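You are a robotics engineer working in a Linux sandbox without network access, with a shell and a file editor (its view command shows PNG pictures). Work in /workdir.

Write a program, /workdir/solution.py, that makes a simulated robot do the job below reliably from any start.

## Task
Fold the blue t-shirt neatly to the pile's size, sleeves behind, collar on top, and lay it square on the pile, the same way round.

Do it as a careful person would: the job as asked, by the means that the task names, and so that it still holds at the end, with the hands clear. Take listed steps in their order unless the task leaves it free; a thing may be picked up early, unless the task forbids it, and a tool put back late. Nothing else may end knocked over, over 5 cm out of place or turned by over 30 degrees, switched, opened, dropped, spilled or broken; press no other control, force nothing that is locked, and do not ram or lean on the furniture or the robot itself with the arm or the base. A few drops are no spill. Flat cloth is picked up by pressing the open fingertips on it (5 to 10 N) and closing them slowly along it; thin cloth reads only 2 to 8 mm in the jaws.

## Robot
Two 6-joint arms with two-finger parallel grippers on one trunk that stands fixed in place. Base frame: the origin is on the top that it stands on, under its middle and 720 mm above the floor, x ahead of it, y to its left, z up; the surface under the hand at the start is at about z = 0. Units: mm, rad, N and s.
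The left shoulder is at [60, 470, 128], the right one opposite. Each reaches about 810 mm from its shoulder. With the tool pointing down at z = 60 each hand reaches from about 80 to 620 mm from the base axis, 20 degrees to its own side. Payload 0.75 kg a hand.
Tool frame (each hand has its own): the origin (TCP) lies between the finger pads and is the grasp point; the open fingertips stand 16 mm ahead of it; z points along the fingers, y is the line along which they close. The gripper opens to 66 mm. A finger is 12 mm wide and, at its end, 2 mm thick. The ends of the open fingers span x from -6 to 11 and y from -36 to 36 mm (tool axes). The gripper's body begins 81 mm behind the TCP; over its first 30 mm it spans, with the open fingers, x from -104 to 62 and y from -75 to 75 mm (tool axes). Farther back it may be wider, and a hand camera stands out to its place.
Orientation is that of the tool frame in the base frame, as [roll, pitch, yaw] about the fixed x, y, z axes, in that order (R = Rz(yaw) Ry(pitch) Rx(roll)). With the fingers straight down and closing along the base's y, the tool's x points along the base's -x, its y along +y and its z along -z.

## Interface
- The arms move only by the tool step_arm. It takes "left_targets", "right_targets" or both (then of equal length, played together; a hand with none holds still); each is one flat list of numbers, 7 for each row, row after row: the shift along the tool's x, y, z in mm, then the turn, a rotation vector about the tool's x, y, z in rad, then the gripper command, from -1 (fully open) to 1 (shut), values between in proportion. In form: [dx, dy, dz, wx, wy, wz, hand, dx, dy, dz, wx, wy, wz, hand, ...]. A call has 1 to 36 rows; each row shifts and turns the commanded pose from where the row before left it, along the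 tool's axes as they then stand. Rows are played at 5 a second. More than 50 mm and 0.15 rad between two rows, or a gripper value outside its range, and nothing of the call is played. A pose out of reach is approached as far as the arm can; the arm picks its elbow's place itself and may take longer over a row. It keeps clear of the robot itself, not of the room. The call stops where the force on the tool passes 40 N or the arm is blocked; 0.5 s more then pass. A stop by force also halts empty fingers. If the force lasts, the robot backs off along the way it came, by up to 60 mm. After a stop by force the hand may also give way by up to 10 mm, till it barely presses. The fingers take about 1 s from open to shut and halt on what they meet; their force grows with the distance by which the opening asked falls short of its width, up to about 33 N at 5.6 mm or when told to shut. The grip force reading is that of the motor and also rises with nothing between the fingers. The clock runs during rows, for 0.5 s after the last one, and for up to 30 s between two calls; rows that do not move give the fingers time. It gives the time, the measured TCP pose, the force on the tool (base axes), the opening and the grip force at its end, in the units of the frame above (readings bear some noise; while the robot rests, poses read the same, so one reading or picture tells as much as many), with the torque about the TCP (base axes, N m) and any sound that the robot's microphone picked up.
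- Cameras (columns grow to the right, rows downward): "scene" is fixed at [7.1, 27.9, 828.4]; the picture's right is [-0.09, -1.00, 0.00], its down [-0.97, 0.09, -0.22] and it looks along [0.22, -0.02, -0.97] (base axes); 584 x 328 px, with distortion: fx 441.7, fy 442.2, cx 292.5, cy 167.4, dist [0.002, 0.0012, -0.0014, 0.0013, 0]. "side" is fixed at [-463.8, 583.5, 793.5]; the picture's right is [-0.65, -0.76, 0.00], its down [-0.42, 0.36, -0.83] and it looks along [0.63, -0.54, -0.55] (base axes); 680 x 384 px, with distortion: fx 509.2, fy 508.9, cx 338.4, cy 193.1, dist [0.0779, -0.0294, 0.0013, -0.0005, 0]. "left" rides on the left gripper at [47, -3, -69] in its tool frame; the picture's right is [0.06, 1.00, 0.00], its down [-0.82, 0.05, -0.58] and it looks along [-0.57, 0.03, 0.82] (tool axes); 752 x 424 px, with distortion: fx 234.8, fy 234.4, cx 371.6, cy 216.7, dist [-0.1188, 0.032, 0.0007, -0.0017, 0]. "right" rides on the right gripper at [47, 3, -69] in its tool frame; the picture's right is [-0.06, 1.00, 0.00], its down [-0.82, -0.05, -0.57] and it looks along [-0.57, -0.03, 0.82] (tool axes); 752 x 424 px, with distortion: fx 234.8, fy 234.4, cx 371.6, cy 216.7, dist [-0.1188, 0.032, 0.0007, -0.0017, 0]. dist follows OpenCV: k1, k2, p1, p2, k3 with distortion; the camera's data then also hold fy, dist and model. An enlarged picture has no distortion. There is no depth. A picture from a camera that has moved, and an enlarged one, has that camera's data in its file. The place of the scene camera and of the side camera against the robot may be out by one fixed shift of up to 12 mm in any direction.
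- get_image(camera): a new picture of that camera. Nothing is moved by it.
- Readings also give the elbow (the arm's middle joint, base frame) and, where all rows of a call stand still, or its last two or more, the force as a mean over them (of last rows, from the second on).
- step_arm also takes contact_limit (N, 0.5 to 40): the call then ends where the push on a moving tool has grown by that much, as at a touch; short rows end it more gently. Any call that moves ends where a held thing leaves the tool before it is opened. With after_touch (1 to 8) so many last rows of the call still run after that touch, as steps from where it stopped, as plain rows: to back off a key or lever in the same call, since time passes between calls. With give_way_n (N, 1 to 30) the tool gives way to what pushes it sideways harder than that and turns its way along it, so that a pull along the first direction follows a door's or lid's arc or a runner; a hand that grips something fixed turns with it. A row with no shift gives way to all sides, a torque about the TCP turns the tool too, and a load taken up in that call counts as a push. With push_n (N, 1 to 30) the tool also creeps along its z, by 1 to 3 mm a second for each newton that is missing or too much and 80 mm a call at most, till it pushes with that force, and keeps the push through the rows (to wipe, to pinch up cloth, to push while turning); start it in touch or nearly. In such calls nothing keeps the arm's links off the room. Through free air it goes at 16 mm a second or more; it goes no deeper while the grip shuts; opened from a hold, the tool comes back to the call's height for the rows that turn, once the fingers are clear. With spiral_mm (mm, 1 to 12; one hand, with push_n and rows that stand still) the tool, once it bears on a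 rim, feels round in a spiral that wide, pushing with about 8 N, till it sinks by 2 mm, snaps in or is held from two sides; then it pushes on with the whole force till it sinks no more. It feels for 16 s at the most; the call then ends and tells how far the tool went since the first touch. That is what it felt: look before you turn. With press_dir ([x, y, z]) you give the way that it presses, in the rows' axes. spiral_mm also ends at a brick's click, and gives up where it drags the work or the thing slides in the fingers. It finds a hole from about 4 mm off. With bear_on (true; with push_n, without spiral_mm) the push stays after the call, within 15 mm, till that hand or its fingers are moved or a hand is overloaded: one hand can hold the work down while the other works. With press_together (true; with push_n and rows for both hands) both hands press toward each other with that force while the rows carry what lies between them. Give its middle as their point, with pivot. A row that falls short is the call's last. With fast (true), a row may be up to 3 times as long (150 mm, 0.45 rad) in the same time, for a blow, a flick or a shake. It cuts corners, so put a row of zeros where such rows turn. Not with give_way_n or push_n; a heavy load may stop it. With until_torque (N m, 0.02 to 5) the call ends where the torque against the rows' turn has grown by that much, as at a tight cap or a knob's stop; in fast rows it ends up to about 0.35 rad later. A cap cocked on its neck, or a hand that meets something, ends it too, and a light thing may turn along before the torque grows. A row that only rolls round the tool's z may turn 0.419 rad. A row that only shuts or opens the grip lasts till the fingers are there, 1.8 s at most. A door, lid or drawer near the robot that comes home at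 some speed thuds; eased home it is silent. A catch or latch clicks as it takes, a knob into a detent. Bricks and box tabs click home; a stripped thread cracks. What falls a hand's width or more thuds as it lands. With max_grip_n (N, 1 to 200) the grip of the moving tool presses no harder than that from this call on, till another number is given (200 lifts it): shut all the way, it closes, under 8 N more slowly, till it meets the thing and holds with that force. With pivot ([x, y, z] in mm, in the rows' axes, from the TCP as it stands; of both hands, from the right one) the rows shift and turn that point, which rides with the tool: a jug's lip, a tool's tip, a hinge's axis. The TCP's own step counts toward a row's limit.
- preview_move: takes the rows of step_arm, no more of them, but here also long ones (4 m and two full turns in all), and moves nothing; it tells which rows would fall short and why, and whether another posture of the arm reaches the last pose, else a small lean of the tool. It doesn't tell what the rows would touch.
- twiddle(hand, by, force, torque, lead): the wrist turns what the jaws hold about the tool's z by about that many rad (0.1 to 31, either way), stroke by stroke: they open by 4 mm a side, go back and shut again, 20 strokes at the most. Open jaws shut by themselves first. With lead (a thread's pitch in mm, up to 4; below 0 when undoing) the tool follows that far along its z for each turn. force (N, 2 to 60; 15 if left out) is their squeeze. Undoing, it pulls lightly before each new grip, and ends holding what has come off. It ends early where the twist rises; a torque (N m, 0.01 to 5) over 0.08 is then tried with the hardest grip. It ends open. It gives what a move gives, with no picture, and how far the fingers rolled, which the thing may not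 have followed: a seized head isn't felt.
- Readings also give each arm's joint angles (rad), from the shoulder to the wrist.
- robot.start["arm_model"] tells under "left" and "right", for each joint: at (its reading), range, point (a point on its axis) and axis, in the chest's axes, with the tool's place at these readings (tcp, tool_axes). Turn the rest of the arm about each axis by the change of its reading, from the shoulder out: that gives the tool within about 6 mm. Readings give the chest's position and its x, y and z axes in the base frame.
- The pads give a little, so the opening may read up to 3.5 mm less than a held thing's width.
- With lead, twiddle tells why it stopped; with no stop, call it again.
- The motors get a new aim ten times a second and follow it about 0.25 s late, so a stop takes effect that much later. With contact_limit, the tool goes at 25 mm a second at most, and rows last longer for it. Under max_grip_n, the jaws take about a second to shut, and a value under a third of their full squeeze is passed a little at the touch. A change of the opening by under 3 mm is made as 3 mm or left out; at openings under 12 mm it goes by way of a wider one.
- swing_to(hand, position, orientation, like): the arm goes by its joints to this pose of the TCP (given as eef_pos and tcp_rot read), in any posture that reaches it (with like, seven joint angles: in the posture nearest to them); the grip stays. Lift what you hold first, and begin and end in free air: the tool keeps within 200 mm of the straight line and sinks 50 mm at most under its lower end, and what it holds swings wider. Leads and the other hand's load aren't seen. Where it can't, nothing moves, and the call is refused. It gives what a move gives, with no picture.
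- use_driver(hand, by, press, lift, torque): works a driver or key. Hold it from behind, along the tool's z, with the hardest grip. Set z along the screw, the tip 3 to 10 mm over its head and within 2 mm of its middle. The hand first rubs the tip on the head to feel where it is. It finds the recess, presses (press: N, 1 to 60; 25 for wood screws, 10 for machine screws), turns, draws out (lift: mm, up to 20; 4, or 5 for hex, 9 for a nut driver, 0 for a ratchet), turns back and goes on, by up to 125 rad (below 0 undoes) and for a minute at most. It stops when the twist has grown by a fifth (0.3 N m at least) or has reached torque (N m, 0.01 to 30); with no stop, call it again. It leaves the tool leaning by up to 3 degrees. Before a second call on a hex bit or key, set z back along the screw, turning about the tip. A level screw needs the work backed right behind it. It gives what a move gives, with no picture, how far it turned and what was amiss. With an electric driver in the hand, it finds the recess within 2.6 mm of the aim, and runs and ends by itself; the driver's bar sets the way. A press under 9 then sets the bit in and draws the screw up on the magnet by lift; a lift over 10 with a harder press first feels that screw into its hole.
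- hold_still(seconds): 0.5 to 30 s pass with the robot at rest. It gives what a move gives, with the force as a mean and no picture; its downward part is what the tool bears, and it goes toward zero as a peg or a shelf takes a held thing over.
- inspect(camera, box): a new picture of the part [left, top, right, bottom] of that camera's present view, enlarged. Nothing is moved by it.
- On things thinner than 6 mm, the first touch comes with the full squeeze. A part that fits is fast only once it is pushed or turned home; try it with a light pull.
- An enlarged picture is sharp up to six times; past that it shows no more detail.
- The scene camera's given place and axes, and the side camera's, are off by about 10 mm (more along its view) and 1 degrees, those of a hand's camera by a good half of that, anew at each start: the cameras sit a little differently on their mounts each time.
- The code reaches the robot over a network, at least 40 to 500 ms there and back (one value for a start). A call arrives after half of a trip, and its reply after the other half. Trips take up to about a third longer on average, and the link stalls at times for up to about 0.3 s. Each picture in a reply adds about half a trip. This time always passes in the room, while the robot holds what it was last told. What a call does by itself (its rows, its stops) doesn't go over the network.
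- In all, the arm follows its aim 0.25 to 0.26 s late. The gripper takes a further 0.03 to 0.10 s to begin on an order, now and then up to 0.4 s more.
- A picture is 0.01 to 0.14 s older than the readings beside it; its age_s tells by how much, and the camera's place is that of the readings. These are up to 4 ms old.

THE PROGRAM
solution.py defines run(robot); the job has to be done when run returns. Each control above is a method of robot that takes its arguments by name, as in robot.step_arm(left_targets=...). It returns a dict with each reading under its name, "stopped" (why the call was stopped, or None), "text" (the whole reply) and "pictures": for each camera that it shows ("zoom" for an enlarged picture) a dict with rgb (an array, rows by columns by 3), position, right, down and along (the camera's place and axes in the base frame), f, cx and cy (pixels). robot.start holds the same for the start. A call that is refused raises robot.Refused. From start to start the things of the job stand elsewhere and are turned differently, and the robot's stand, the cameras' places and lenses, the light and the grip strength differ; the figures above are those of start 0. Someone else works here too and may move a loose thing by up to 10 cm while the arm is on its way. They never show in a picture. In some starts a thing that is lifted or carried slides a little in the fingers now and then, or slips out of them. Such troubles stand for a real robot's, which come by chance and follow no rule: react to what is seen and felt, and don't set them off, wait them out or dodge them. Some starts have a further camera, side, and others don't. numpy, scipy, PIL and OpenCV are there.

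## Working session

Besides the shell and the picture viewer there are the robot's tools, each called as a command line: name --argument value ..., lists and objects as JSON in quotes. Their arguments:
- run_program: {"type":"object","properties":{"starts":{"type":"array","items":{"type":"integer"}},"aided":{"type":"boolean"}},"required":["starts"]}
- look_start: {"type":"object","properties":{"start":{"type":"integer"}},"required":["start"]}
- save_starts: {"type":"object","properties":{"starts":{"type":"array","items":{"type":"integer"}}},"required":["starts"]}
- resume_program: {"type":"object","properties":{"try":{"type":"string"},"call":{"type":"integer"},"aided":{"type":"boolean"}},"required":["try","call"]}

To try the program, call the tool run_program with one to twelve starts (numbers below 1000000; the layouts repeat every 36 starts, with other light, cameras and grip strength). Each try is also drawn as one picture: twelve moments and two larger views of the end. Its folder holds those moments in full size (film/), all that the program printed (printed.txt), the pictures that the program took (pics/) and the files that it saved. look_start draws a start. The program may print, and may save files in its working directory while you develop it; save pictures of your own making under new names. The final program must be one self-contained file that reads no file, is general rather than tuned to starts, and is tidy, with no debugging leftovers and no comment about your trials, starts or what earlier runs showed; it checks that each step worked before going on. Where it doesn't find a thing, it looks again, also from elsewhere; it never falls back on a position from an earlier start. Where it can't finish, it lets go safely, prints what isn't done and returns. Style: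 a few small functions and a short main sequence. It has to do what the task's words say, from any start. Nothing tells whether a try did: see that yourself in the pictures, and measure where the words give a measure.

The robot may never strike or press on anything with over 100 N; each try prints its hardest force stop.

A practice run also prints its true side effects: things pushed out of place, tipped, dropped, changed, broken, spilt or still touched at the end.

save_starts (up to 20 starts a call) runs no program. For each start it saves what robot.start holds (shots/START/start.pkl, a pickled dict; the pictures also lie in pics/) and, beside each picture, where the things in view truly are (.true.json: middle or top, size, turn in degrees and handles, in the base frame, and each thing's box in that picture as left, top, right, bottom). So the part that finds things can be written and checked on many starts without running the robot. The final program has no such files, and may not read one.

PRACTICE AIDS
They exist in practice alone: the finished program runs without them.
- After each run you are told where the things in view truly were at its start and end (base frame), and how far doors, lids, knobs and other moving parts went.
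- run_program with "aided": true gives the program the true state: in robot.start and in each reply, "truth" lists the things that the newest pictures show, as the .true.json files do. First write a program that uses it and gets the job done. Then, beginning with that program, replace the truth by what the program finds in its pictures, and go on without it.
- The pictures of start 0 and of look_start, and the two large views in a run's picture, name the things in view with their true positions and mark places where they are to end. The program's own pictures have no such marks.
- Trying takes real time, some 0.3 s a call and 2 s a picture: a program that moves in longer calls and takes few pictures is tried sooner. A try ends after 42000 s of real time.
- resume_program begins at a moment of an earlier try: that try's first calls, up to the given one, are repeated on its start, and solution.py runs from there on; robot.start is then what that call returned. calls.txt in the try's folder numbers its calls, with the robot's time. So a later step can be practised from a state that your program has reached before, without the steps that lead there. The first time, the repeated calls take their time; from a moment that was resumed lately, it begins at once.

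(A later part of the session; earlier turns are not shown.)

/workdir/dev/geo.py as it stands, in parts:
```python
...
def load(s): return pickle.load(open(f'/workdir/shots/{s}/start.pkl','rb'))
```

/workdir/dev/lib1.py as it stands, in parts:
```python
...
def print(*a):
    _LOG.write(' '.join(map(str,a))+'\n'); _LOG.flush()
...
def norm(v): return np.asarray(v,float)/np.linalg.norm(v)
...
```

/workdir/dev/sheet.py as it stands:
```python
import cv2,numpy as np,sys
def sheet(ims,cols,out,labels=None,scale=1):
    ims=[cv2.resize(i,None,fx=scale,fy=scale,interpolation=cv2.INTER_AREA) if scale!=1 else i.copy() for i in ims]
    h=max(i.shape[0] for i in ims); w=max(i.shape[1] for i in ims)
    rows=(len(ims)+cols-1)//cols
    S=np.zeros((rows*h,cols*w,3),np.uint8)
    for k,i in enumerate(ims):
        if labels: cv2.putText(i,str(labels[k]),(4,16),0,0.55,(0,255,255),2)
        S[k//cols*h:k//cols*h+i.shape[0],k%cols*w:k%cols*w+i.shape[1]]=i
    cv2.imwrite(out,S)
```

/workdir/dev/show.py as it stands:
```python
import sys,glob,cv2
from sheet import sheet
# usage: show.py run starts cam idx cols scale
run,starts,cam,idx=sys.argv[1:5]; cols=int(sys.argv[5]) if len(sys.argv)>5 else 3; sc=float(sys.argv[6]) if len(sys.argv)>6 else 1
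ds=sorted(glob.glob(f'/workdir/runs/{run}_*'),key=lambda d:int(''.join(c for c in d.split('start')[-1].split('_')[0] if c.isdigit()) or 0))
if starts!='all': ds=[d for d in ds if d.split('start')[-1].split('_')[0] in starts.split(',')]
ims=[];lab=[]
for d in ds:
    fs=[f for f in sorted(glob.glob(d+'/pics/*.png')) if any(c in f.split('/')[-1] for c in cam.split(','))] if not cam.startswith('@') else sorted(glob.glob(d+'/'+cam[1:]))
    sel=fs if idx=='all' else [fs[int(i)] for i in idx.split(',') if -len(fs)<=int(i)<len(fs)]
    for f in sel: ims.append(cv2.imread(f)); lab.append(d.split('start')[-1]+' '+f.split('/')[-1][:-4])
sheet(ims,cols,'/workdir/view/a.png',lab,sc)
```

```bash
cd /workdir/dev; ls ../runs/012_start0 ../runs/012_start0/pics ../runs/012_start0/film; cat ../runs/012_start0/log.txt | cut -c1-220; cat fake.py
```

```text
../runs/012_start0:
calls.txt
film
film.png
log.pkl
log.txt
pics
printed.txt
solution.py

../runs/012_start0/film:
00_0s.png
01_11s.png
02_21s.png
03_44s.png
04_53s.png
05_65s.png
06_77s.png
07_81s.png
08_91s.png
09_109s.png
10_120s.png
11_126s.png

../runs/012_start0/pics:
000_left.json
000_left.png
000_right.json
000_right.png
000_scene.json
000_scene.png
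000_side.json
000_side.png
004_right.json
004_right.png
005_left.json
005_left.png
007_right.json
007_right.png
008_left.json
008_left.png
017_scene.json
017_scene.png
018_left.json
018_left.png
021_left.json
021_left.png
023_left.json
023_left.png
026_left.json
026_left.png
035_scene.json
035_scene.png
038_right.json
038_right.png
040_right.json
040_right.png
042_right.json
042_right.png
057_side.json
057_side.png
060_scene.json
060_scene.png
061_side.json
061_side.png
062_right.json
062_right.png
063_left.json
063_left.png
065_scene.json
065_scene.png
066_right.json
066_right.png
067_left.json
067_left.png
071_right.json
071_right.png
072_left.json
072_left.png
074_scene.json
074_scene.png
077_left.json
077_left.png
078_right.json
078_right.png
080_left.json
080_left.png
081_right.json
081_right.png
086_side.json
086_side.png
088_side.json
088_side.png
089_scene.json
089_scene.png
090_right.json
090_right.png
091_left.json
091_left.png
093_scene.json
093_scene.png
098_right.json
098_right.png
100_scene.json
100_scene.png
101_side.json
101_side.png
K1 False i 0
pre wall 2 clock 1.9 
    N cmd [220. 258. 260.] off [ 2.7 -2.3 -0.3] rot [-0.1  0.  -0.3] tilt 0 F [6.6, -7.7, 4.2] w 66.0 gf 0
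    F cmd [ 220. -258.  260.] off [2.  0.4 0.6] rot [ 0.  -0.  -0.1] tilt 0 F [5.1, 7.7, 6.5] w 66.0 gf 0
over wall 3 clock 5.3 
    N cmd [218. 187. 130.] off [ 1.9 -0.1  4.9] rot [-0.4 -0.8  0.5] tilt 18 F [0.7, -0.6, 4.9] w 44.0 gf 0
    F cmd [234. -35. 130.] off [-1.  -4.6 -0.2] rot [-0.4 -0.2 -0. ] tilt 17 F [-5.2, -10.2, -2.1] w 50.0 gf 0
near wall 1 clock 6.6 
    N cmd [218. 187.  55.] off [ 2.  -1.9  6. ] rot [-0.4 -0.6 -0.3] tilt 18 F [1.4, -1.9, 4.2] w 44.0 gf 0
    F cmd [234. -35.  55.] off [1.3 1.4 6.2] rot [ 0.4 -0.4  0.2] tilt 18 F [0.3, 2.6, 5.7] w 50.0 gf 0
down wall 20 clock 8.1 
    N cmd [218. 187.  14.] off [ 2.1 -2.3  5.6] rot [-0.7 -0.6 -0.1] tilt 18 F [0.7, -1.6, 7.8] w 44.0 gf 1
    F cmd [234. -35.  14.] off [1.7 2.1 5.7] rot [ 0.5 -0.4  0.1] tilt 18 F [1.1, 2.0, 4.8] w 50.0 gf 0
close wall 80 clock 10.5 
    N cmd [218. 187.  14.] off [ 2.  -2.8  5.2] rot [-0.7 -0.6 -0.1] tilt 18 F [-3.2, 0.7, 5.4] w 3.0 gf 33
    F cmd [234. -35.  14.] off [1.1 1.5 4. ] rot [ 0.4 -0.4  0.1] tilt 18 F [-1.8, -1.8, 2.0] w 3.2 gf 34
lift1 wall 115 clock 14.8 
    N cmd [160. 358. 320.] off [-0.3  0.7  1.9] rot [-0.7 -0.2  0. ] tilt 24 F [2.9, -1.0, 6.1] w 3.0 gf 33
    F cmd [160. -98. 320.] off [-1.  -1.1  2.4] rot [ 0.6 -0.1  0.2] tilt 23 F [1.7, 5.4, 5.7] w 3.2 gf 33
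lay1 wall 53 clock 17.3 
    N cmd [385. 340.  70.] off [ 1.1 -2.6  5.4] rot [-0.5 -0.4  0. ] tilt 18 F [2.3, -0.2, 4.6] w 3.0 gf 33
    F cmd [385. -98. 140.] off [-3.4 -1.1 -0.5] rot [0.  0.6 0.2] tilt 23 F [-10.7, -7.1, -2.3] w 3.2 gf 33
open wall 39 clock 19.6 
    N cmd [385. 340. 130.] off [-2.3 -1.  -7.7] rot [-0.1  1.  -0.2] tilt 17 F [1.1, 0.5, -8.0] w 30.0 gf 0
look wall 25 clock 21.2 
    N cmd [280. 300. 300.] off [ 0.6 -0.3 -4.9] rot [-0.1  0.4 -0.3] tilt 0 F [0.3, 0.3, -6.1] w 66.0 gf 0
    TRUTH [[195.0, 275.0, 2.0], [153.0, -23.0, 4.0], [383.0, -108.0, 135.0], [423.0, 297.0, 1.0]] neck [414.  55.   2.] open 0.6 top 165.0 {}
up wall 13 clock 22.2 
    N cmd [280. 300. 300.] off [ 0.7  0.5 -3.6] rot [ 0.1  0.3 -0.2] tilt 0 F [-0.2, 0.6, -7.2] w 66.0 gf 0
over wall 46 clock 25.2 
    N cmd [185.  33. 150.] off [-0.3  4.   0.1] rot [ 0.6 -0.3 -0.2] tilt 6 F [-3.3, 12.1, -2.5] w 66.0 gf 0
    fit 0.97 moved [2. 8.] turn 0
over wall 12 clock 26.2 
    N cmd [183.  42. 110.] off [ 0.9 -1.   5.1] rot [-0.4 -0.5 -0.4] tilt 6 F [0.7, -1.5, 5.1] w 66.0 gf 0
    fit 0.96 moved [-1.  1.] turn 0
over wall 15 clock 27.4 
    N cmd [177.  43.  62.] off [ 2.  -0.7  4.2] rot [-0.4 -0.5 -0.1] tilt 6 F [0.0, -2.3, 4.1] w 66.0 gf 0
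    fit 0.85 moved [-3. -1.] turn 0
    target [174.2  42.3] off guess [-2.  8.]
down wall 17 clock 29.2 
    N cmd [174.  42.  14.] off [ 3.6 -2.9  8. ] rot [-0.9 -0.7 -0.2] tilt 15 F [-0.7, -1.3, 10.6] w 40.2 gf 0
close wall 55 clock 31.2 
    N cmd [174.  42.  14.] off [ 4.1 -2.7  7. ] rot [-0.8 -0.8 -0.3] tilt 15 F [0.3, -0.8, 8.9] w 3.4 gf 33
    cross -1
lift2 wall 127 clock 37.4 
    N cmd [447. 198. 480.] off [-1.7  0.9 -1.4] rot [-0.2  0.6  0.1] tilt 44 F [-11.7, 7.7, -16.3] w 3.2 gf 32
    F cmd [ 442. -120.  405.] off [-2.9 -2.   1.3] rot [0.1 0.5 0.2] tilt 36 F [-9.9, -8.0, -10.3] w 3.2 gf 33
lay2 wall 57 clock 41.8 
    N cmd [302. 360. 150.] off [ 2.4 -1.  -0.8] rot [-0.1  0.1  0.1] tilt 0 F [8.4, -4.6, 1.9] w 3.2 gf 33
    F cmd [122. 105.  70.] off [-2.6 -1.1  0.3] rot [-0.1 -0.3  0.6] tilt 0 F [-3.1, -27.5, -3.0] w 3.2 gf 33
open wall 23 clock 44.0 
    F cmd [122. 105. 130.] off [ -1.6  -0.7 -17.4] rot [-2.1 -0.1  0.1] tilt 3 F [-0.4, 2.9, -7.0] w 30.2 gf 0
aside wall 34 clock 47.2 
    F cmd [242. -20. 170.] off [-0.1  2.7 -6.7] rot [-1.   0.1 -0.3] tilt 1 F [8.4, 20.2, 4.2] w 66.0 gf 0
    TRUTH [[368.0, 350.0, 2.0], [299.0, 391.0, 88.0], [75.0, 138.0, 12.0], [488.0, 118.0, 1.0]] neck [276.  -7.   3.] open 0.68 top 144.0 {}
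up wall 9 clock 48.1 
    F cmd [242. -20. 170.] off [-0.3  2.3 -7.1] rot [-1.   0.1 -0.1] tilt 1 F [7.4, 19.5, 4.0] w 66.0 gf 0
over wall 11 clock 49.1 
    F cmd [247.  39. 150.] off [ 0.3 -3.3  2. ] rot [-0.7 -0.2  0.2] tilt 5 F [-7.3, -18.1, -4.6] w 66.0 gf 0
    fit 0.96 moved [-48.  -4.] turn -15
over wall 14 clock 50.5 
    F cmd [208.  37. 110.] off [-0.7  0.5 -8.9] rot [-1.3  0.1  0.4] tilt 4 F [6.6, 22.9, 0.8] w 66.0 gf 0
    fit 0.97 moved [ 7. -1.] turn 3
over wall 12 clock 51.7 
    F cmd [212.  30.  62.] off [-0.5  0.7  3.6] rot [-0.  -0.4 -0. ] tilt 6 F [1.3, 6.7, 3.0] w 66.0 gf 0
    fit 0.98 moved [-5.  3.] turn 0
    target [207.2  33.4] off guess [-39.8   3.4]
down wall 19 clock 53.5 
    F cmd [207.  33.  14.] off [1.8 1.1 6.9] rot [ 0.5 -0.5  0.1] tilt 12 F [0.6, 2.9, 5.2] w 44.0 gf 0
close wall 60 clock 59.1 
    F cmd [207.  33.  14.] off [1.2 0.2 3.5] rot [ 0.1 -0.4  0.1] tilt 12 F [-1.7, -7.0, 1.3] w 0.2 gf 0
    cross -0
again wall 14 clock 60.3 
    F cmd [207.  33.  40.] off [ -1.4  -4.4 -13.3] rot [-1.5  0.2  0.1] tilt 10 F [0.7, -0.1, -7.5] w 43.6 gf 0
down wall 18 clock 61.9 
    F cmd [209.  40.  12.] off [1.  1.3 7. ] rot [ 0.4 -0.4  0. ] tilt 12 F [1.5, 2.3, 4.7] w 43.6 gf 0
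close wall 24 clock 63.9 
    F cmd [209.  40.  12.] off [0.6 0.2 4.1] rot [ 0.3 -0.4  0.1] tilt 12 F [-2.9, -8.7, 0.7] w 0.0 gf 26
    cross -0
again wall 15 clock 65.1 
    F cmd [209.  40.  40.] off [ -1.9  -4.5 -13.2] rot [-1.5  0.4  0.1] tilt 10 F [-0.8, -0.6, -6.6] w 44.2 gf 0
down wall 19 clock 66.7 
    F cmd [210.  47.  10.] off [0.7 1.8 7. ] rot [ 0.7 -0.2 -0. ] tilt 12 F [1.1, 2.5, 5.6] w 44.2 gf 0
close wall 26 clock 68.9 
    F cmd [210.  47.  10.] off [0.8 1.3 6. ] rot [ 0.6 -0.2 -0. ] tilt 12 F [-0.7, -2.8, 3.9] w 2.8 gf 33
    cross -0
lift3 wall 34 clock 71.5 
    N cmd [280. 348. 390.] off [-0.8  2.8 -1.9] rot [-0.1  0.  -0.1] tilt 12 F [-6.7, 2.5, -11.0] w 3.2 gf 32
    F cmd [280. -20. 390.] off [  0.6   2.2 -10.1] rot [-1.4  0.9 -0.4] tilt 28 F [-0.2, -0.5, -8.1] w 2.8 gf 33
    strip at [360. -90.]
top wall 21 clock 73.5 
    N cmd [160. 277. 370.] off [ 1.4  1.  -0.2] rot [ 0.  -0.5 -0.5] tilt 9 F [4.3, -5.5, 9.9] w 3.2 gf 32
    F cmd [256. -80. 370.] off [ 0.   2.3 -3.5] rot [-0.3 -0.  -0.4] tilt 12 F [7.1, 12.7, 10.0] w 2.8 gf 33
    TRUTH [[159.0, 279.0, 108.0], [134.0, 285.0, 300.0], [193.0, -56.0, 218.0], [282.0, -33.0, 41.0]] neck [ 270. -116.  286.] open 0.18 top 371.0 {}
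flap wall 32 clock 76.9 
    N cmd [378. 335. 200.] off [ 0.3 -1.3  4.3] rot [-0.5 -0.7 -0.5] tilt 9 F [1.5, -0.6, 4.9] w 3.2 gf 33
    F cmd [473. -21. 200.] off [-1.4  1.1  3.2] rot [ 0.2  0.3 -0.2] tilt 23 F [5.9, 6.8, 5.4] w 2.8 gf 33
    TRUTH [[309.0, 317.0, 3.0], [354.0, 341.0, 135.0], [424.0, 3.0, 54.0], [318.0, -17.0, 4.0]] neck [500. -52. 126.] open 0.3 top 209.0 {}
    flap off {'N': np.float64(-19.0771342159835), 'F': np.float64(-31.324905588343157)} v -15.668417400120632 -18.617014786592136
panel wall 40 clock 80.8 
    N cmd [184. 283.  28.] off [ 3.8 -4.3  4. ] rot [-0.8 -0.4 -0.1] tilt 30 F [1.8, -1.9, 3.7] w 3.2 gf 32
    F cmd [291. -70.  28.] off [ 1.3  0.3 -2.2] rot [-0.3  0.4  0.1] tilt 29 F [5.8, 12.1, -3.4] w 2.8 gf 34
    TRUTH [[293.0, 319.0, 1.0], [232.0, 313.0, 2.0], [364.0, -9.0, 14.0], [313.0, -24.0, 1.0]] neck [372. -93.   2.] open 0.52 top 26.0 {}
open wall 22 clock 83.8 
    N cmd [164. 278. 130.] off [ 2.4  3.  -2.8] rot [ 0.5 -0.6  0. ] tilt 31 F [2.1, -0.3, -7.5] w 30.0 gf 0
    F cmd [272. -75. 130.] off [-1.2 -3.8 -8.6] rot [-1.   0.5 -0. ] tilt 29 F [0.2, 0.0, -7.6] w 29.8 gf 0
look wall 1 clock 86.0 
    N cmd [328. 323. 330.] off [-0.4  1.8  0.4] rot [-0.4 -0.1  0.1] tilt 0 F [-7.3, 4.5, -9.8] w 66.0 gf 0
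    F cmd [396. -98. 330.] off [ 1.9  0.2 -8.7] rot [-0.9  0.7  0. ] tilt 15 F [13.4, 14.8, 9.9] w 65.8 gf 0
    TRUTH [[293.0, 319.0, 2.0], [233.0, 311.0, 2.0], [366.0, -8.0, 13.0], [313.0, -24.0, 1.0]] neck [372. -92.   2.] open 0.52 top 28.0 {}
park wall 3 clock 90.4 
    N cmd [330. 540. 280.] off [ 0.8 -0.4  0.6] rot [-0.9 -0.3 -0.3] tilt 1 F [0.9, -0.4, 4.6] w 66.0 gf 0
    F cmd [ 330. -376.  280.] off [ 0.9 -0.7 -0.8] rot [0.5 0.6 0.2] tilt 1 F [10.1, 3.4, 7.7] w 65.8 gf 0
    TRUTH [[293.0, 319.0, 2.0], [233.0, 311.0, 2.0], [366.0, -8.0, 13.0], [313.0, -24.0, 1.0]] neck [372. -92.   2.] open 0.52 top 28.0 {}
    strip [[-22.0, 409.0], [38.0, 418.0], [3.0, 75.0], [58.0, 75.0], [22.0, -8.0]]
over wall 4 clock 96.3 
    N cmd [391. 168. 130.] off [1.7 0.8 1.6] rot [0.2 0.1 0.3] tilt 32 F [-15.6, 9.5, -1.9] w 44.0 gf 0
    F cmd [253. 126. 130.] off [-1.  -1.   1.1] rot [-0.2  0.1  0. ] tilt 32 F [-0.6, -0.6, 0.9] w 44.0 gf 0
near wall 1 clock 97.5 
    N cmd [391. 168.  55.] off [ 2.8 -0.9  7.5] rot [-0.5 -0.3  0.1] tilt 31 F [2.1, -1.3, 4.5] w 44.0 gf 0
    F cmd [253. 126.  55.] off [0.5 0.1 6.9] rot [ 0.3 -0.1 -0.4] tilt 32 F [-0.1, 4.0, 4.9] w 44.0 gf 0
down wall 9 clock 99.0 
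    N cmd [391. 168.  13.] off [ 3.6 -2.2  7.3] rot [-0.3 -0.3  0. ] tilt 31 F [3.3, -0.6, 7.1] w 44.0 gf 0
    F cmd [253. 126.  13.] off [ 1.4  2.9 13.3] rot [ 0.8 -0.6 -0. ] tilt 32 F [-1.0, 5.3, 8.7] w 44.0 gf 0
close wall 36 clock 101.2 
    N cmd [391. 168.  13.] off [ 3.3 -2.   6.8] rot [-0.7 -0.2  0.3] tilt 32 F [-3.0, 2.3, 6.9] w 4.6 gf 32
    F cmd [253. 126.  13.] off [ 4.6  2.  12.7] rot [ 0.9 -1.1  0. ] tilt 33 F [-0.3, -2.1, 6.3] w 4.4 gf 33
    cross [1, 1]
lift wall 52 clock 104.2 
    N cmd [423.  63. 273.] off [  3.9  -2.3 -10.9] rot [ 0.9  1.5 -0.1] tilt 27 F [22.1, -17.5, 9.6] w 4.2 gf 31
    F cmd [285.  21. 273.] off [ -0.2   1.2 -14.1] rot [-1.5  0.2 -0.3] tilt 31 F [1.2, 1.3, -6.8] w 4.4 gf 32
    TRUTH [[439.0, 54.0, 77.0], [269.0, 33.0, 65.0], [336.0, 45.0, 57.0], [371.0, 58.0, 62.0]] neck [358.  -2.  16.] open 0.13 top 265.0 {}
carry wall 64 clock 109.0 
    N cmd [ 426. -118.  256.] off [-1.3 -0.4  1.3] rot [ 0.5 -0.6 -0.3] tilt 53 F [-13.8, 19.3, -8.2] w 4.2 gf 30
    F cmd [ 456. -259.  256.] off [ 3.3 -2.3 -7. ] rot [ 0.4  1.4 -0.7] tilt 15 F [18.2, 6.8, 7.4] w 4.0 gf 31
    TRUTH [[425.0, -130.0, 76.0], [449.0, -294.0, 66.0], [432.0, -234.0, 49.0], [408.0, -183.0, 62.0]] neck [ 453. -200.   13.] open 0.13 top 267.0 {}
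lay wall 76 clock 113.7 
    N cmd [ 159. -175.   78.] off [ 3.8 -1.6  4.5] rot [-0.1 -0.9 -0. ] tilt 46 F [1.2, -2.0, 4.9] w 4.2 gf 31
    F cmd [ 189. -316.   78.] off [1.6 0.1 2.2] rot [ 0.6 -0.2 -0.3] tilt 15 F [7.2, 4.1, 2.4] w 4.0 gf 31
    TRUTH [[316.0, -147.0, 56.0], [335.0, -325.0, 10.0], [364.0, -251.0, 46.0], [350.0, -203.0, 54.0]] neck [ 407. -234.   33.] open 0.34 top 89.0 {}
open wall 33 clock 116.0 
    N cmd [ 145. -178.  130.] off [  1.1   1.6 -22.2] rot [ 2.  -0.5  0. ] tilt 44 F [-0.3, -0.8, -6.5] w 30.2 gf 0
    F cmd [ 175. -319.  130.] off [-2.8 -2.1 -3.1] rot [ 0.2  0.4 -0.2] tilt 15 F [0.5, -0.5, -8.3] w 30.0 gf 0
park wall 3 clock 120.3 
    N cmd [330. 540. 280.] off [-2.1 -0.7 -3.5] rot [-1.2 -0.1 -0.2] tilt 1 F [-7.7, -1.7, -6.8] w 66.0 gf 0
look wall 1 clock 122.1 
    F cmd [ 340. -313.  330.] off [-3.1 -2.9 -2.4] rot [0.9 0.4 0.3] tilt 1 F [-8.1, -4.3, -8.5] w 66.0 gf 0
    TRUTH [[317.0, -146.0, 56.0], [335.0, -325.0, 10.0], [364.0, -250.0, 45.0], [350.0, -203.0, 53.0]] neck [ 407. -234.   32.] open 0.34 top 80.0 {}
park wall 2 clock 125.7 
    F cmd [ 330. -376.  280.] off [ 0.5 -1.2 -0.3] rot [0.5 0.5 0.4] tilt 1 F [8.9, 3.8, 6.9] w 66.0 gf 0
    TRUTH [[317.0, -146.0, 56.0], [335.0, -325.0, 10.0], [364.0, -250.0, 45.0], [350.0, -203.0, 53.0]] neck [ 407. -234.   32.] open 0.34 top 80.0 {}
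    final [[52.0, 68.0], [33.0, -111.0], [77.0, -44.0], [73.0, 5.0], [122.0, -37.0]]
WARN {('lift1', 'baseN'): -42, ('lay1', 'baseN'): -13, ('lift', 'hands'): -11, ('carry', 'hands'): -11}
total wall 1474 began 00:28:26
"dry run of solution.py against a kinematic stand-in (syntax and reach only)"
import sys,pickle,json,glob,os,numpy as np
from scipy.spatial.transform import Rotation as Rot
class Fake:
    fake=True
    class Refused(Exception): pass
    def __init__(s,k):
        s.start=pickle.load(open(f'/workdir/shots/{k}/start.pkl','rb'))
        s.start['truth']=[t for f in glob.glob(f'/workdir/shots/{k}/pics/*scene.true.json') for t in json.load(open(f))['things']]
        s.r={k:v for k,v in s.start.items() if k!='pictures'}; s.r['stopped']=None; s.r['text']='chest axes'; s.r['clock']=0.
    def step_arm(s,**a):
        for h in('left','right'):
            rows=np.reshape(a.get(h+'_targets',[]),(-1,7)); p=np.array(s.r[h+'_eef_pos'],float); R=Rot.from_euler('xyz',s.r[h+'_tcp_rot'])
            big=3 if a.get('fast') else 1; assert len(rows)<=36
            for r in rows:
                assert np.linalg.norm(r[:3])<=50*big and np.linalg.norm(r[3:6])<=0.15*big and abs(r[6])<=1,r
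                p=p+R.apply(r[:3]); R=R*Rot.from_rotvec(r[3:6]); s.r[h+'_gripper_width']=max(3,33*(1-r[6])); s.r[h+'_grip_force']=25*(r[6]==1)
            s.r[h+'_eef_pos']=list(p); s.r[h+'_tcp_rot']=list(R.as_euler('xyz'))
            if len(rows): n=len(rows)
        s.r['clock']=round(s.r['clock']+n*0.2+0.5,1); return dict(s.r)
    def hold_still(s,seconds): return dict(s.r)
    def get_image(s,camera): return dict(s.r,pictures={camera:s.start['pictures'][camera]})
    def inspect(s,camera,box): return dict(s.r,pictures={'zoom':s.start['pictures'][camera]})
os.chdir('/tmp'); ns={}; exec(compile(open('/workdir/solution.py').read(),'solution.py','exec'),ns); ns['run'](Fake(int(sys.argv[1])))
```

View /workdir/start0/pics/000_side.png

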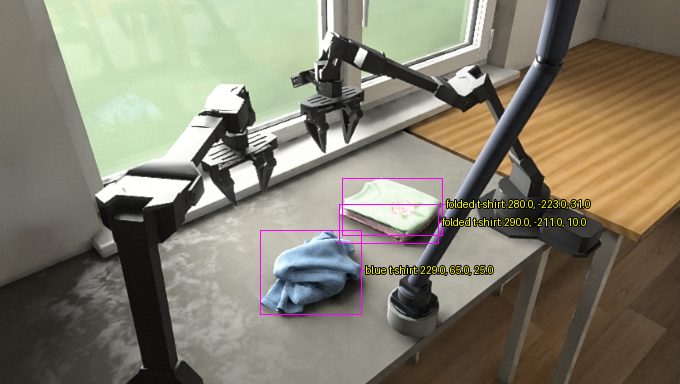

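```bash
cd /workdir/dev; python3 show.py 012 0,2,3,7 side 1,2,3,4,5 5 0.58; cp ../view/a.png ../view/b.png; python3 show.py 012 0,2,3,7,17,4,10,26 scene -4,-1 4 0.85
```

```text
(no output)
```

View /workdir/view/a.png

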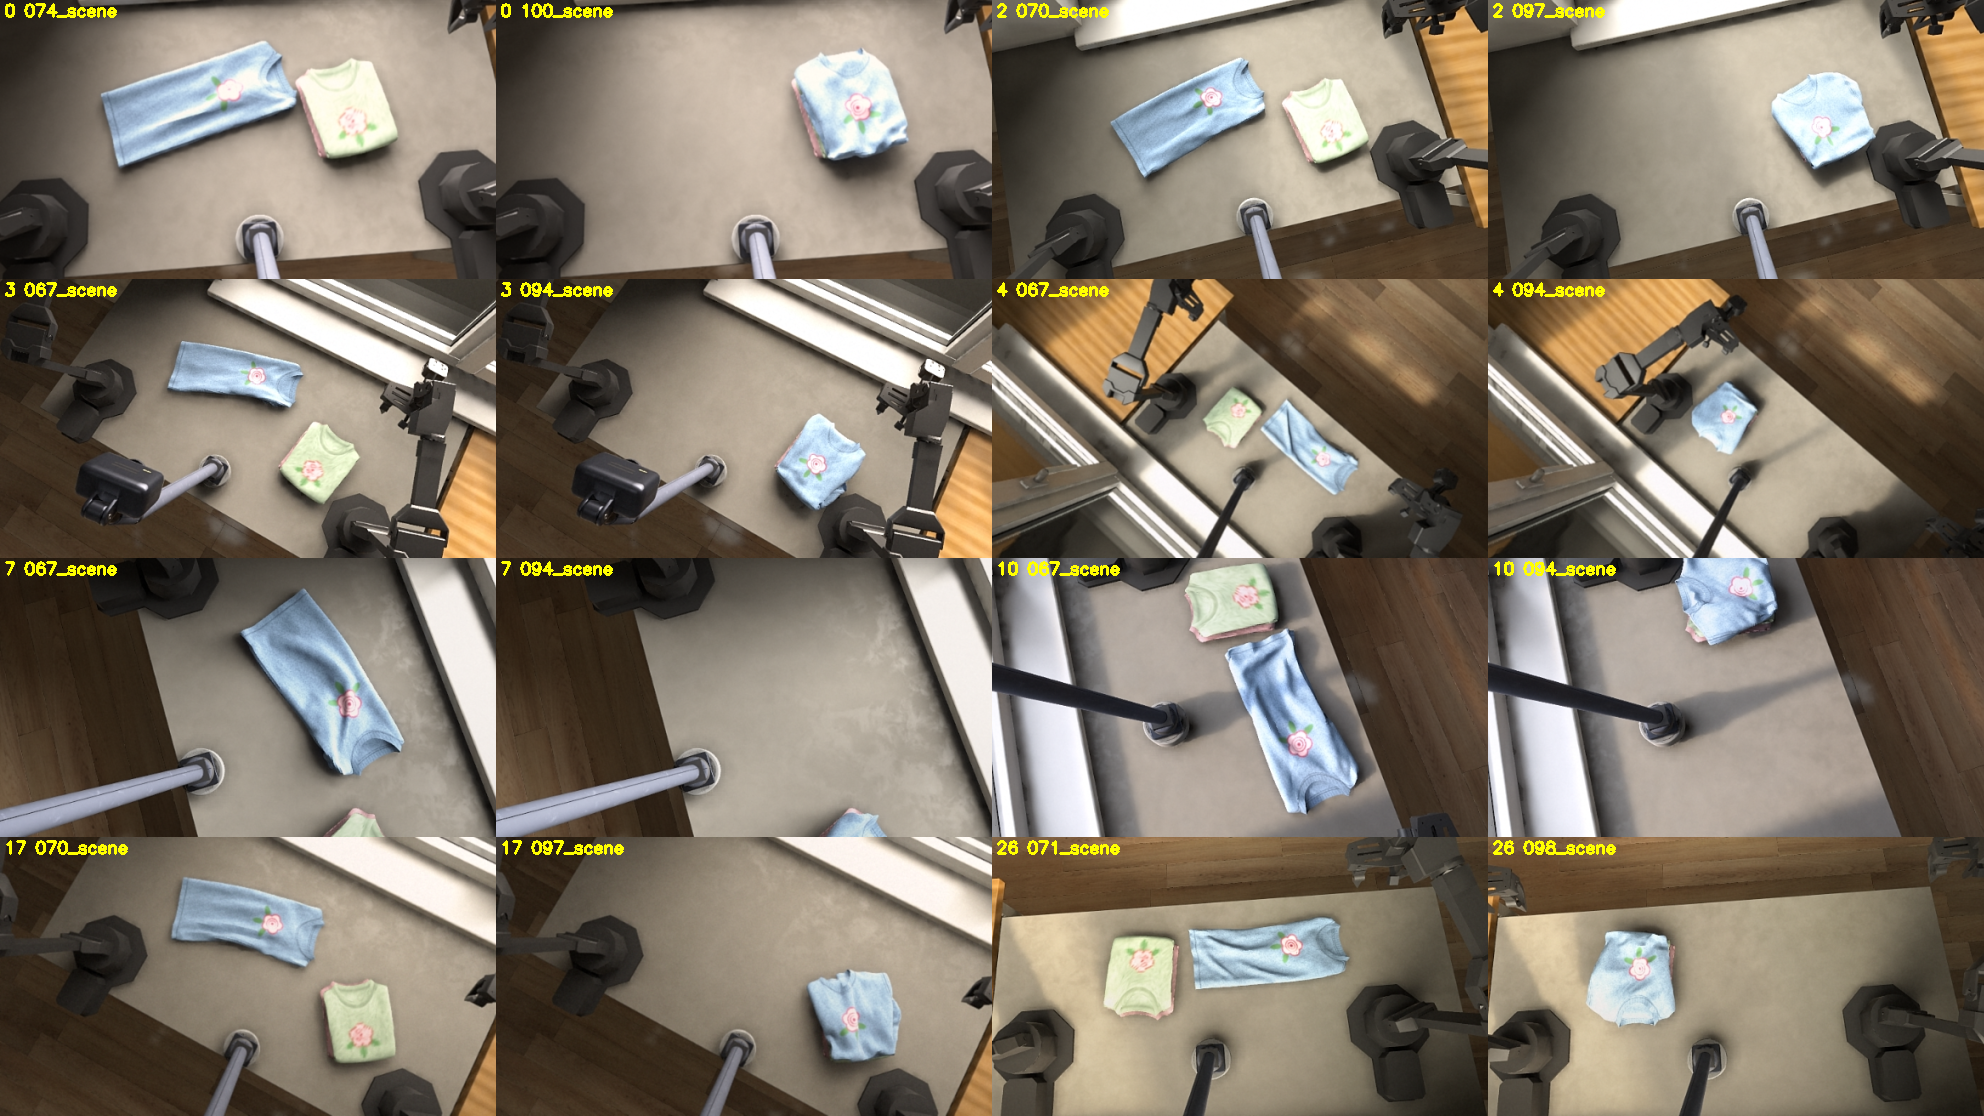

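View /workdir/view/b.png

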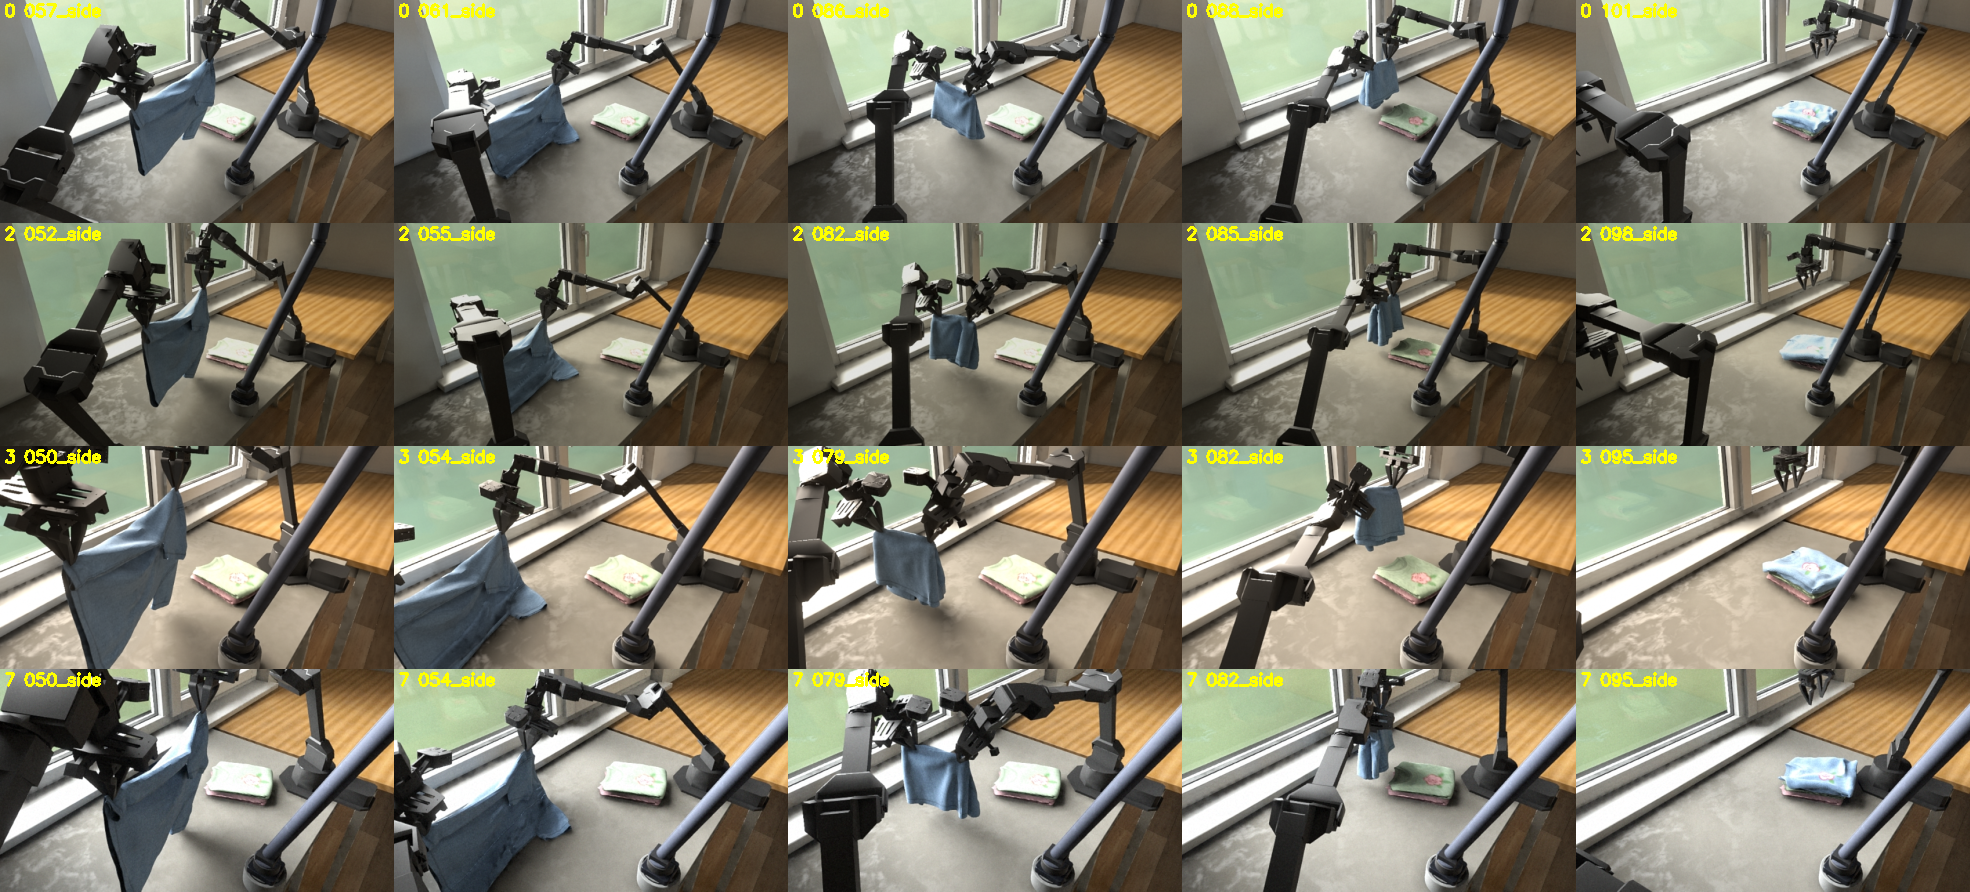

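```bash
cd /workdir/dev; tail -60 ../runs/010_start0/solution.py | cut -c1-260; tail -30 ../runs/010_start0/log.txt | cut -c1-200
```

```text
    b.go('top',top,dict(n=3,F=[])); b.look(('side',))
    if V:
        end=hold(92,0,35,0,0,6); end['F'][3]=ang(ev)
        b.go('lay3',nx,hold(-90,0,90,25,0),hold(30,0,90,25,0),dict(step=20,**end),step=35)
        b.look(('scene',)); S=S.refit(b)
        b.go('fold1',{'N':hold(92,0,90,0,0,-3)['N']},{'N':hold(92,0,135,0,-0.3,0)['N']},dict(step=20,N=hold(92,0,180,8,-0.5,16)['N']),step=30)
    else:
        b.go('lay3',nx,hold(-90,beta,90,25,0),hold(92,0,65 if fx<0 else 90,0,0),step=35)
        b.look(('scene',)); S=S.refit(b)
        b.go('fold1',hold(92,0,95,0,0,-5),hold(92,0,135,0,-0.3,-5),dict(step=20,**hold(92,0,180,8,-0.5,16)),step=30)
    b.drop(); b.park(); b.look(('scene',))
    return S.refit(b)
def second(b,S,edge):
    S=Sheet(S.O,S.ev,-S.eu); t=b.shirt(); C=t['own_corners'][:,:2]; uv=lambda c:np.array([S.eu,S.ev])@(c-S.O)
    P={'F':uv(max(C[2:],key=lambda c:c@S.eu))+(-22,6),'N':uv(max(C[:2],key=lambda c:c@S.eu))+(-6,-18)}
    if b.dry: P={'F':np.array([225.,106]),'N':np.array([151.,404])}
    print('    P',P)
    if P['F'][0]<190 or P['N'][0]<125: return False
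    while S.at(*P['F'])[0]>edge-15: P['F']-=(4,2)
    while S.at(*P['N'])[0]>edge-15: P['N']-=(2,4)
    yaw={'F':ang(S.ev*0.95-S.eu*0.3),'N':ang(-S.ev)}
    b.pinch({h:(S.at(*P[h]),yaw[h],unit(yaw[h])*0.2,40) for h in HANDS})
    def hold(alpha,shift,lean,dz=0):
        g={h:S.held(P[h],92,0,np.radians(alpha),shift)+[None,*(-S.eu*lean)] for h in HANDS}
        for h in g: g[h][2]+=dz
        return g
    b.go('fold2',hold(45,-4,0),hold(90,0,0,-5),hold(135,0,-0.3,-2),dict(step=20,**hold(180,8,-0.5,22)),step=30)
    b.drop(); b.park(); b.look(('scene',)); return True
def pair(c,along,half,z,f=0):
    "hands on either side of c, across the direction along; N on the side given by along turned left"
    w=np.array([-along[1],along[0]])
    return {h:[*(c+w*s*half),z,near_yaw(h,c,ang(-w*s)),*(-w*s*(0.55+f*(0.25 if s>0 else -0.4)))] for h,s in(('N',1),('F',-1))}
def ending(b,S,k,mode):
    x,y,a=PILE[k]; pc=np.array([x,y*b.m]); e=unit(np.radians(a+90))*(1,b.m); sg=np.sign(e[0]); half=70; Z=42
    if mode>0:
        vh=40 if mode==1 else 54; p=(0,412); yaw=near_yaw('N',S.at(*p),ang(S.ev)-np.pi/2)
        b.pinch({'N':(S.at(*p),yaw,(0,0),40)}); D=(412-vh-10)/2; f=412-D
        b.go('hem',*[{'N':[*S.at(0,f+D*np.cos(t)),14+0.9*D*np.sin(t)+dz,None,*(S.ev*l)]} for t,dz,l in((0.8,0,-0.2),(1.57,0,0),(2.3,10,0.3),(np.pi,30,0.5))],step=30)
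        b.drop(['N']); b.park(['N']); b.look(('scene',))
    v0,w=[(22,44),(35,66),(212,56)][mode]; c=S.at(0,v0); d0=S.ev*sg; d1=e*sg
    G=pair(c,d0,half,0); b.pinch({h:(G[h][:2],G[h][3],G[h][4:6],w) for h in HANDS})
    L=[400,200,205][mode]; turn=(ang(d1)-ang(d0)+np.pi)%(2*np.pi)-np.pi; dirn=lambda f:unit(ang(d0)+turn*f)
    hemward=S.ev*(1 if mode<2 else -1)
    at=lambda s,z:pair(pc+e*s,d1,half,Z+z,1)
    start=[at(85,L+25),at(-114-25,L+35),at(114+25,L+35)][mode]; cs=(np.array(start['F'][:2])+start['N'][:2])/2
    c1=c+hemward*L*0.3
    b.go('lift',dict(step=30,**pair(c+hemward*20,d0,half,100)),pair(c1,d0,half,L+Z+40),*[pair(c1+(cs-c1)*f,dirn(f),half,L+Z+40,f) for f in(0.25,0.5,0.75,1)],dict(n=3,**start),step=35)
    b.look(('side',))
    if mode==0: b.go('lay',at(20,L-25),at(-114,225),at(-60,175),at(50,85),dict(step=20,**at(114-v0,32)),step=30)
    if mode==1: b.go('lay',at(-114+30,L-20),at(40,85),dict(step=20,**at(114-v0,34)),step=30)
    if mode==2: b.go('lay',at(114-30,L-20),at(-50,85),dict(step=20,**at(-114+20,34)),step=30)
    b.drop(w=45); b.park(); b.look()
EDGE={4:455,5:415,9:445,10:415,11:400,18:410,20:450,26:435,27:440,28:440,29:430,30:430,31:440,32:440,33:395}
def run(robot):
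    k=which(robot); b=Rig(robot,-1 if k in BEHIND else 1); fx=-b.m
    i=[0,2,3,8,12,14,4,9,20,26,10,31].index(k); V=(i//3)%2; mode=i%3
    print('V',V,'mode',mode)
    cuffs(b,fx); S=side(b,fx,V)
    if second(b,S,EDGE.get(k,540)): ending(b,S,k,mode)
    b.save()
over wall 90 clock 25.9 
    N cmd [159. -13.  14.] off [ 0.9 -3.   8.4] rot [-0.8 -0.6 -0.4] tilt 18 F [-0.7, -3.2, 9.7] w 44.2 gf 1
close wall 69 clock 28.1 
    N cmd [159. -13.  14.] off [ 2.7 -3.5  7.4] rot [-1.  -0.8 -0.2] tilt 18 F [0.0, -0.9, 10.4] w 2.2 gf 32
lift2 wall 132 clock 33.2 
    N cmd [270. 228. 550.] off [-1.6 -2.6 -4. ] rot [ 0.3  0.5 -0.2] tilt 43 F [2.5, -4.2, 4.4] w 2.0 gf 34
    F cmd [270. -40. 430.] off [ 1.7  2.2 -9.9] rot [-1.4  0.6  0.6] tilt 32 F [3.7, 7.2, 2.2] w 3.4 gf 33
top wall 57 clock 35.6 
    N cmd [181. 364. 464.] off [-1.7  1.  -0.6] rot [-0.5 -0.3 -0.4] tilt 23 F [0.1, -5.7, 10.9] w 2.0 gf 33
    F cmd [ 69.  16. 507.] off [-2.2 -0.2 -4.5] rot [-0.9 -0.6  0. ] tilt 52 F [2.0, -8.8, -17.4] w 3.4 gf 33
    TRUTH [[152.0, 343.0, 158.0], [180.0, 368.0, 452.0], [45.0, 17.0, 504.0], [155.0, 106.0, 78.0]] neck [ 58.   0. 285.] open 0.15 top 516.0 {}
lay3 wall 101 clock 40.1 
    N cmd [481. 365.  61.] off [-3.8 -1.9  0.6] rot [-0.3  0.4 -0.2] tilt 0 F [-11.4, 2.8, -0.3] w 2.0 gf 33
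    F cmd [502.  65. 139.] off [-1.1 -1.7  2.5] rot [-0.2  0.5 -0.1] tilt 38 F [-5.9, -7.9, -0.1] w 3.4 gf 33
    TRUTH [[214.0, 349.0, 5.0], [477.0, 373.0, 51.0], [492.0, 65.0, 137.0], [202.0, 83.0, 1.0]] neck [398. -38.   4.] open 0.76 top 159.0 {}
    refit turn 6.9 shift uv [ 52.4 -15.1] resid [[-17.0, -26.0], [35.0, 38.0], [-18.0, -13.0]]
fold1 wall 75 clock 42.9 
    N cmd [436. 373.  28.] off [ 1.  -1.8 -3. ] rot [-0.3  0.7  0.2] tilt 28 F [11.6, -3.3, -4.4] w 2.0 gf 33
    F cmd [371.  69.  28.] off [-0.8  1.2 -0.6] rot [-0.2  0.4 -0. ] tilt 28 F [5.1, 12.3, 1.5] w 3.4 gf 33
open wall 64 clock 45.3 
    N cmd [436. 373. 130.] off [-2.5 -1.2 -7.9] rot [-0.1  0.9 -0.2] tilt 28 F [1.4, -0.8, -7.9] w 30.0 gf 0
    F cmd [371.  69. 130.] off [ -2.2  -0.  -17.8] rot [-1.7  0.6  0.2] tilt 29 F [0.3, -0.1, -6.6] w 30.4 gf 0
park wall 7 clock 48.9 
    N cmd [330. 540. 280.] off [-1.5 -1.  -3.2] rot [-1.1 -0.3 -0.5] tilt 1 F [-7.8, -1.9, -7.8] w 66.0 gf 0
    F cmd [ 330. -376.  280.] off [ 0.7 -1.7 -5.5] rot [ 0.5  0.8 -0.3] tilt 1 F [3.3, 0.6, -2.8] w 66.0 gf 0
    TRUTH [[210.0, 349.0, 7.0], [434.0, 379.0, 14.0], [357.0, 69.0, 5.0], [205.0, 78.0, 1.0]] neck [403. -47.   2.] open 0.71 top 35.0 {}
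    refit turn 0.6 shift uv [ 1.  -4.7] resid [[-22.0, -18.0], [41.0, 35.0], [-18.0, -16.0]]
    P {'F': array([184. , 140.2]), 'N': array([173.6, 385.9])}
WARN {('lift1', 'baseN'): -42, ('lay1', 'baseN'): -13, ('over', 'poleN'): -18, ('close', 'poleN'): -18, ('lift2', 'poleN'): -5, ('top', 'baseN'): -42, ('lay3', 'baseN'): -35, ('lay3', 'windowF'): -2}
total wall 1026 began 22:33:45
```

```bash
cd /workdir/dev; cat > t3.py <<'E'
import pickle,glob,numpy as np,sys
np.set_printoptions(suppress=True,precision=0)
for k in [0,2,3,7,17,4,10,26,20]:
    L=pickle.load(open(f'/workdir/runs/012_start{k}/log.pkl','rb')); tag=None; done=set()
    for e in L:
        if not e[0].startswith('pic'): tag,r=e[0],e[1]; continue
        if tag in('lift','carry','lay') and tag not in done and e[2]:
            t=[t for t in e[2] if 'blue' in t['name']]
            if not t: continue
            done.add(tag); t=t[0]; A,B=np.array(r['left_eef_pos']),np.array(r['right_eef_pos']); c=(A+B)/2; w=(A-B); w[2]=0; w/=np.linalg.norm(w); R=np.array([w,np.cross(w,[0,0,1]),[0,0,1]])
            print(k,tag,'half %.0f dz %.0f w %.1f %.1f'%(np.linalg.norm(A-B)/2,A[2]-B[2],r['left_gripper_width'],r['right_gripper_width']),*[R@(np.array(p)-c) for p in(*t['own_corners'],t['neck'])])
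E
python3 t3.py; for k in 0 3 4 26; do grep -n "" ../runs/012_start$k/calls.txt | sed -n '66,78p' | cut -c1-100; echo; done
```

```text
0 lift half 74 dz 3 w 4.2 4.4 [  84.   10. -184.] [ -86.  -14. -196.] [ -18.   -8. -204.] [  19.  -12. -198.] [  -9.   43. -244.]
0 carry half 74 dz 8 w 4.2 4.0 [  63.   -2. -177.] [-101.  -18. -187.] [ -37.  -18. -204.] [  14.  -28. -191.] [ -11.   13. -240.]
0 lay half 71 dz 2 w 4.2 4.0 [ 70. 156. -25.] [-108.  140.  -71.] [-41. 182. -35.] [  9. 178. -27.] [-33. 228. -48.]
2 lift half 71 dz -2 w 4.5 4.5 [ 101.  -12. -207.] [ -58.  -28. -183.] [ -24.   10. -196.] [  15.   -4. -186.] [  43.   16. -225.]
2 carry half 71 dz 8 w 3.9 4.2 [  71.   -8. -208.] [ -98.  -16. -195.] [ -75.   -2. -213.] [  -9.  -24. -179.] [  39.  -13. -223.]
2 lay half 71 dz -2 w 3.9 3.9 [100. 177. -33.] [-115.  147.  -77.] [-95. 200. -57.] [  3. 168. -36.] [ 41. 216. -37.]
3 lift half 72 dz 3 w 5.0 4.3 [  74.    6. -187.] [ -79.  -13. -197.] [  -8.    9. -201.] [   1.   -6. -215.] [   9.   47. -245.]
3 carry half 71 dz -0 w 4.3 4.0 [  45.   11. -171.] [ -95.  -15. -189.] [ -16.   -9. -202.] [  -9.  -29. -192.] [  14.   17. -228.]
3 lay half 72 dz -11 w 4.0 4.0 [ 63. 156. -29.] [-118.  101.  -74.] [-15. 167. -22.] [ -6. 200. -32.] [ -1. 221. -45.]
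7 lift half 74 dz 5 w 5.6 6.6 [  70.   -3. -198.] [ -71.   -7. -177.] [ -28.   11. -182.] [  -1.   12. -174.] [  29.   43. -234.]
7 carry half 71 dz 1 w 5.3 6.3 [  36.  -27. -190.] [-113.  -14. -178.] [ -75.  -18. -191.] [ -21.  -14. -167.] [  20.  -12. -231.]
7 lay half 68 dz 2 w 5.5 6.3 [ 47. 153. -33.] [-112.  122.  -78.] [-74. 157. -37.] [-15. 144. -31.] [ 28. 209. -37.]
17 lift half 74 dz 5 w 5.3 2.0 [  72.   -8. -187.] [-107.  -26. -190.] [  -8.   -6. -215.] [  19.  -16. -191.] [  52.   21. -238.]
17 carry half 70 dz -10 w 5.0 2.0 [  30.  -24. -184.] [-114.  -21. -184.] [ -24.   -6. -218.] [ -19.  -23. -186.] [   7.  -10. -234.]
17 lay half 70 dz 1 w 5.0 2.0 [ 45. 135. -48.] [-97. 140. -70.] [  5. 193. -56.] [ -4. 140. -54.] [ 45. 206. -82.]
4 lift half 72 dz -5 w 3.4 4.1 [ -68.   21. -193.] [  71.   66. -174.] [  65.   17. -231.] [  -7.   18. -189.] [ -25.  -17. -255.]
4 carry half 71 dz 14 w 3.4 3.7 [ -40.   13. -194.] [ 109.   55. -162.] [  97.   13. -218.] [  20.    8. -186.] [   6.  -24. -253.]
4 lay half 74 dz 4 w 3.4 3.7 [ -47. -162.  -32.] [ 92. -84. -53.] [ 103. -191.  -56.] [  15. -167.  -31.] [  -7. -235.  -58.]
10 lift half 74 dz 2 w 3.9 4.3 [ -82.   20. -209.] [  62.    9. -205.] [   5.   -4. -188.] [ -67.    5. -177.] [  18.  -26. -218.]
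10 carry half 73 dz 4 w 3.6 4.0 [ -52.   15. -206.] [ 102.    4. -198.] [  45.    3. -201.] [ -34.   -7. -178.] [  18.  -27. -226.]
10 lay half 72 dz 2 w 3.6 4.0 [ -58. -167.  -27.] [ 108. -171.  -62.] [  65. -190.  -35.] [ -47. -168.  -17.] [  20. -217.  -37.]
26 lift half 74 dz -2 w 3.8 3.5 [ -66.   27. -193.] [  63.    2. -170.] [  21.   12. -205.] [   0.  -13. -179.] [  -2.  -43. -246.]
26 carry half 72 dz 7 w 3.5 3.4 [ -61.   17. -191.] [  83.   25. -173.] [  42.   25. -218.] [   7.   -3. -178.] [  -7.  -14. -251.]
26 lay half 72 dz 3 w 3.5 3.4 [ -59. -174.  -27.] [  95. -133.  -31.] [  58. -205.  -36.] [  12. -169.  -31.] [ -11. -234.  -53.]
66:66 97.5 s step_arm
67:67 97.6 s get_image
68:68 97.8 s get_image
69:69 99.0 s step_arm
70:70 101.2 s step_arm
71:71 104.2 s step_arm
72:72 104.3 s get_image
73:73 109.0 s step_arm
74:74 109.0 s get_image
75:75 109.2 s get_image
76:76 109.3 s get_image
77:77 109.4 s get_image
78:78 113.7 s step_arm

66:66 101.4 s get_image
67:67 106.3 s step_arm
68:68 106.5 s get_image
69:69 106.8 s get_image
70:70 107.1 s get_image
71:71 107.5 s get_image
72:72 112.1 s step_arm
73:73 112.3 s get_image
74:74 115.6 s step_arm
75:75 120.2 s step_arm
76:76 122.4 s step_arm
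77:77 122.6 s get_image
78:78 126.2 s step_arm

66:66 104.8 s get_image
67:67 109.8 s step_arm
68:68 109.9 s get_image
69:69 110.1 s get_image
70:70 110.3 s get_image
71:71 110.5 s get_image
72:72 114.7 s step_arm
73:73 114.8 s get_image
74:74 117.1 s step_arm
75:75 121.2 s step_arm
76:76 122.8 s step_arm
77:77 122.9 s get_image
78:78 126.5 s step_arm

66:66 123.3 s get_image
67:67 129.0 s step_arm
68:68 129.4 s get_image
69:69 130.0 s get_image
70:70 130.6 s get_image
71:71 131.2 s get_image
72:72 135.7 s step_arm
73:73 136.1 s get_image
74:74 138.8 s step_arm
75:75 142.8 s step_arm
76:76 144.8 s step_arm
77:77 145.2 s get_image
78:78 149.1 s step_arm
```

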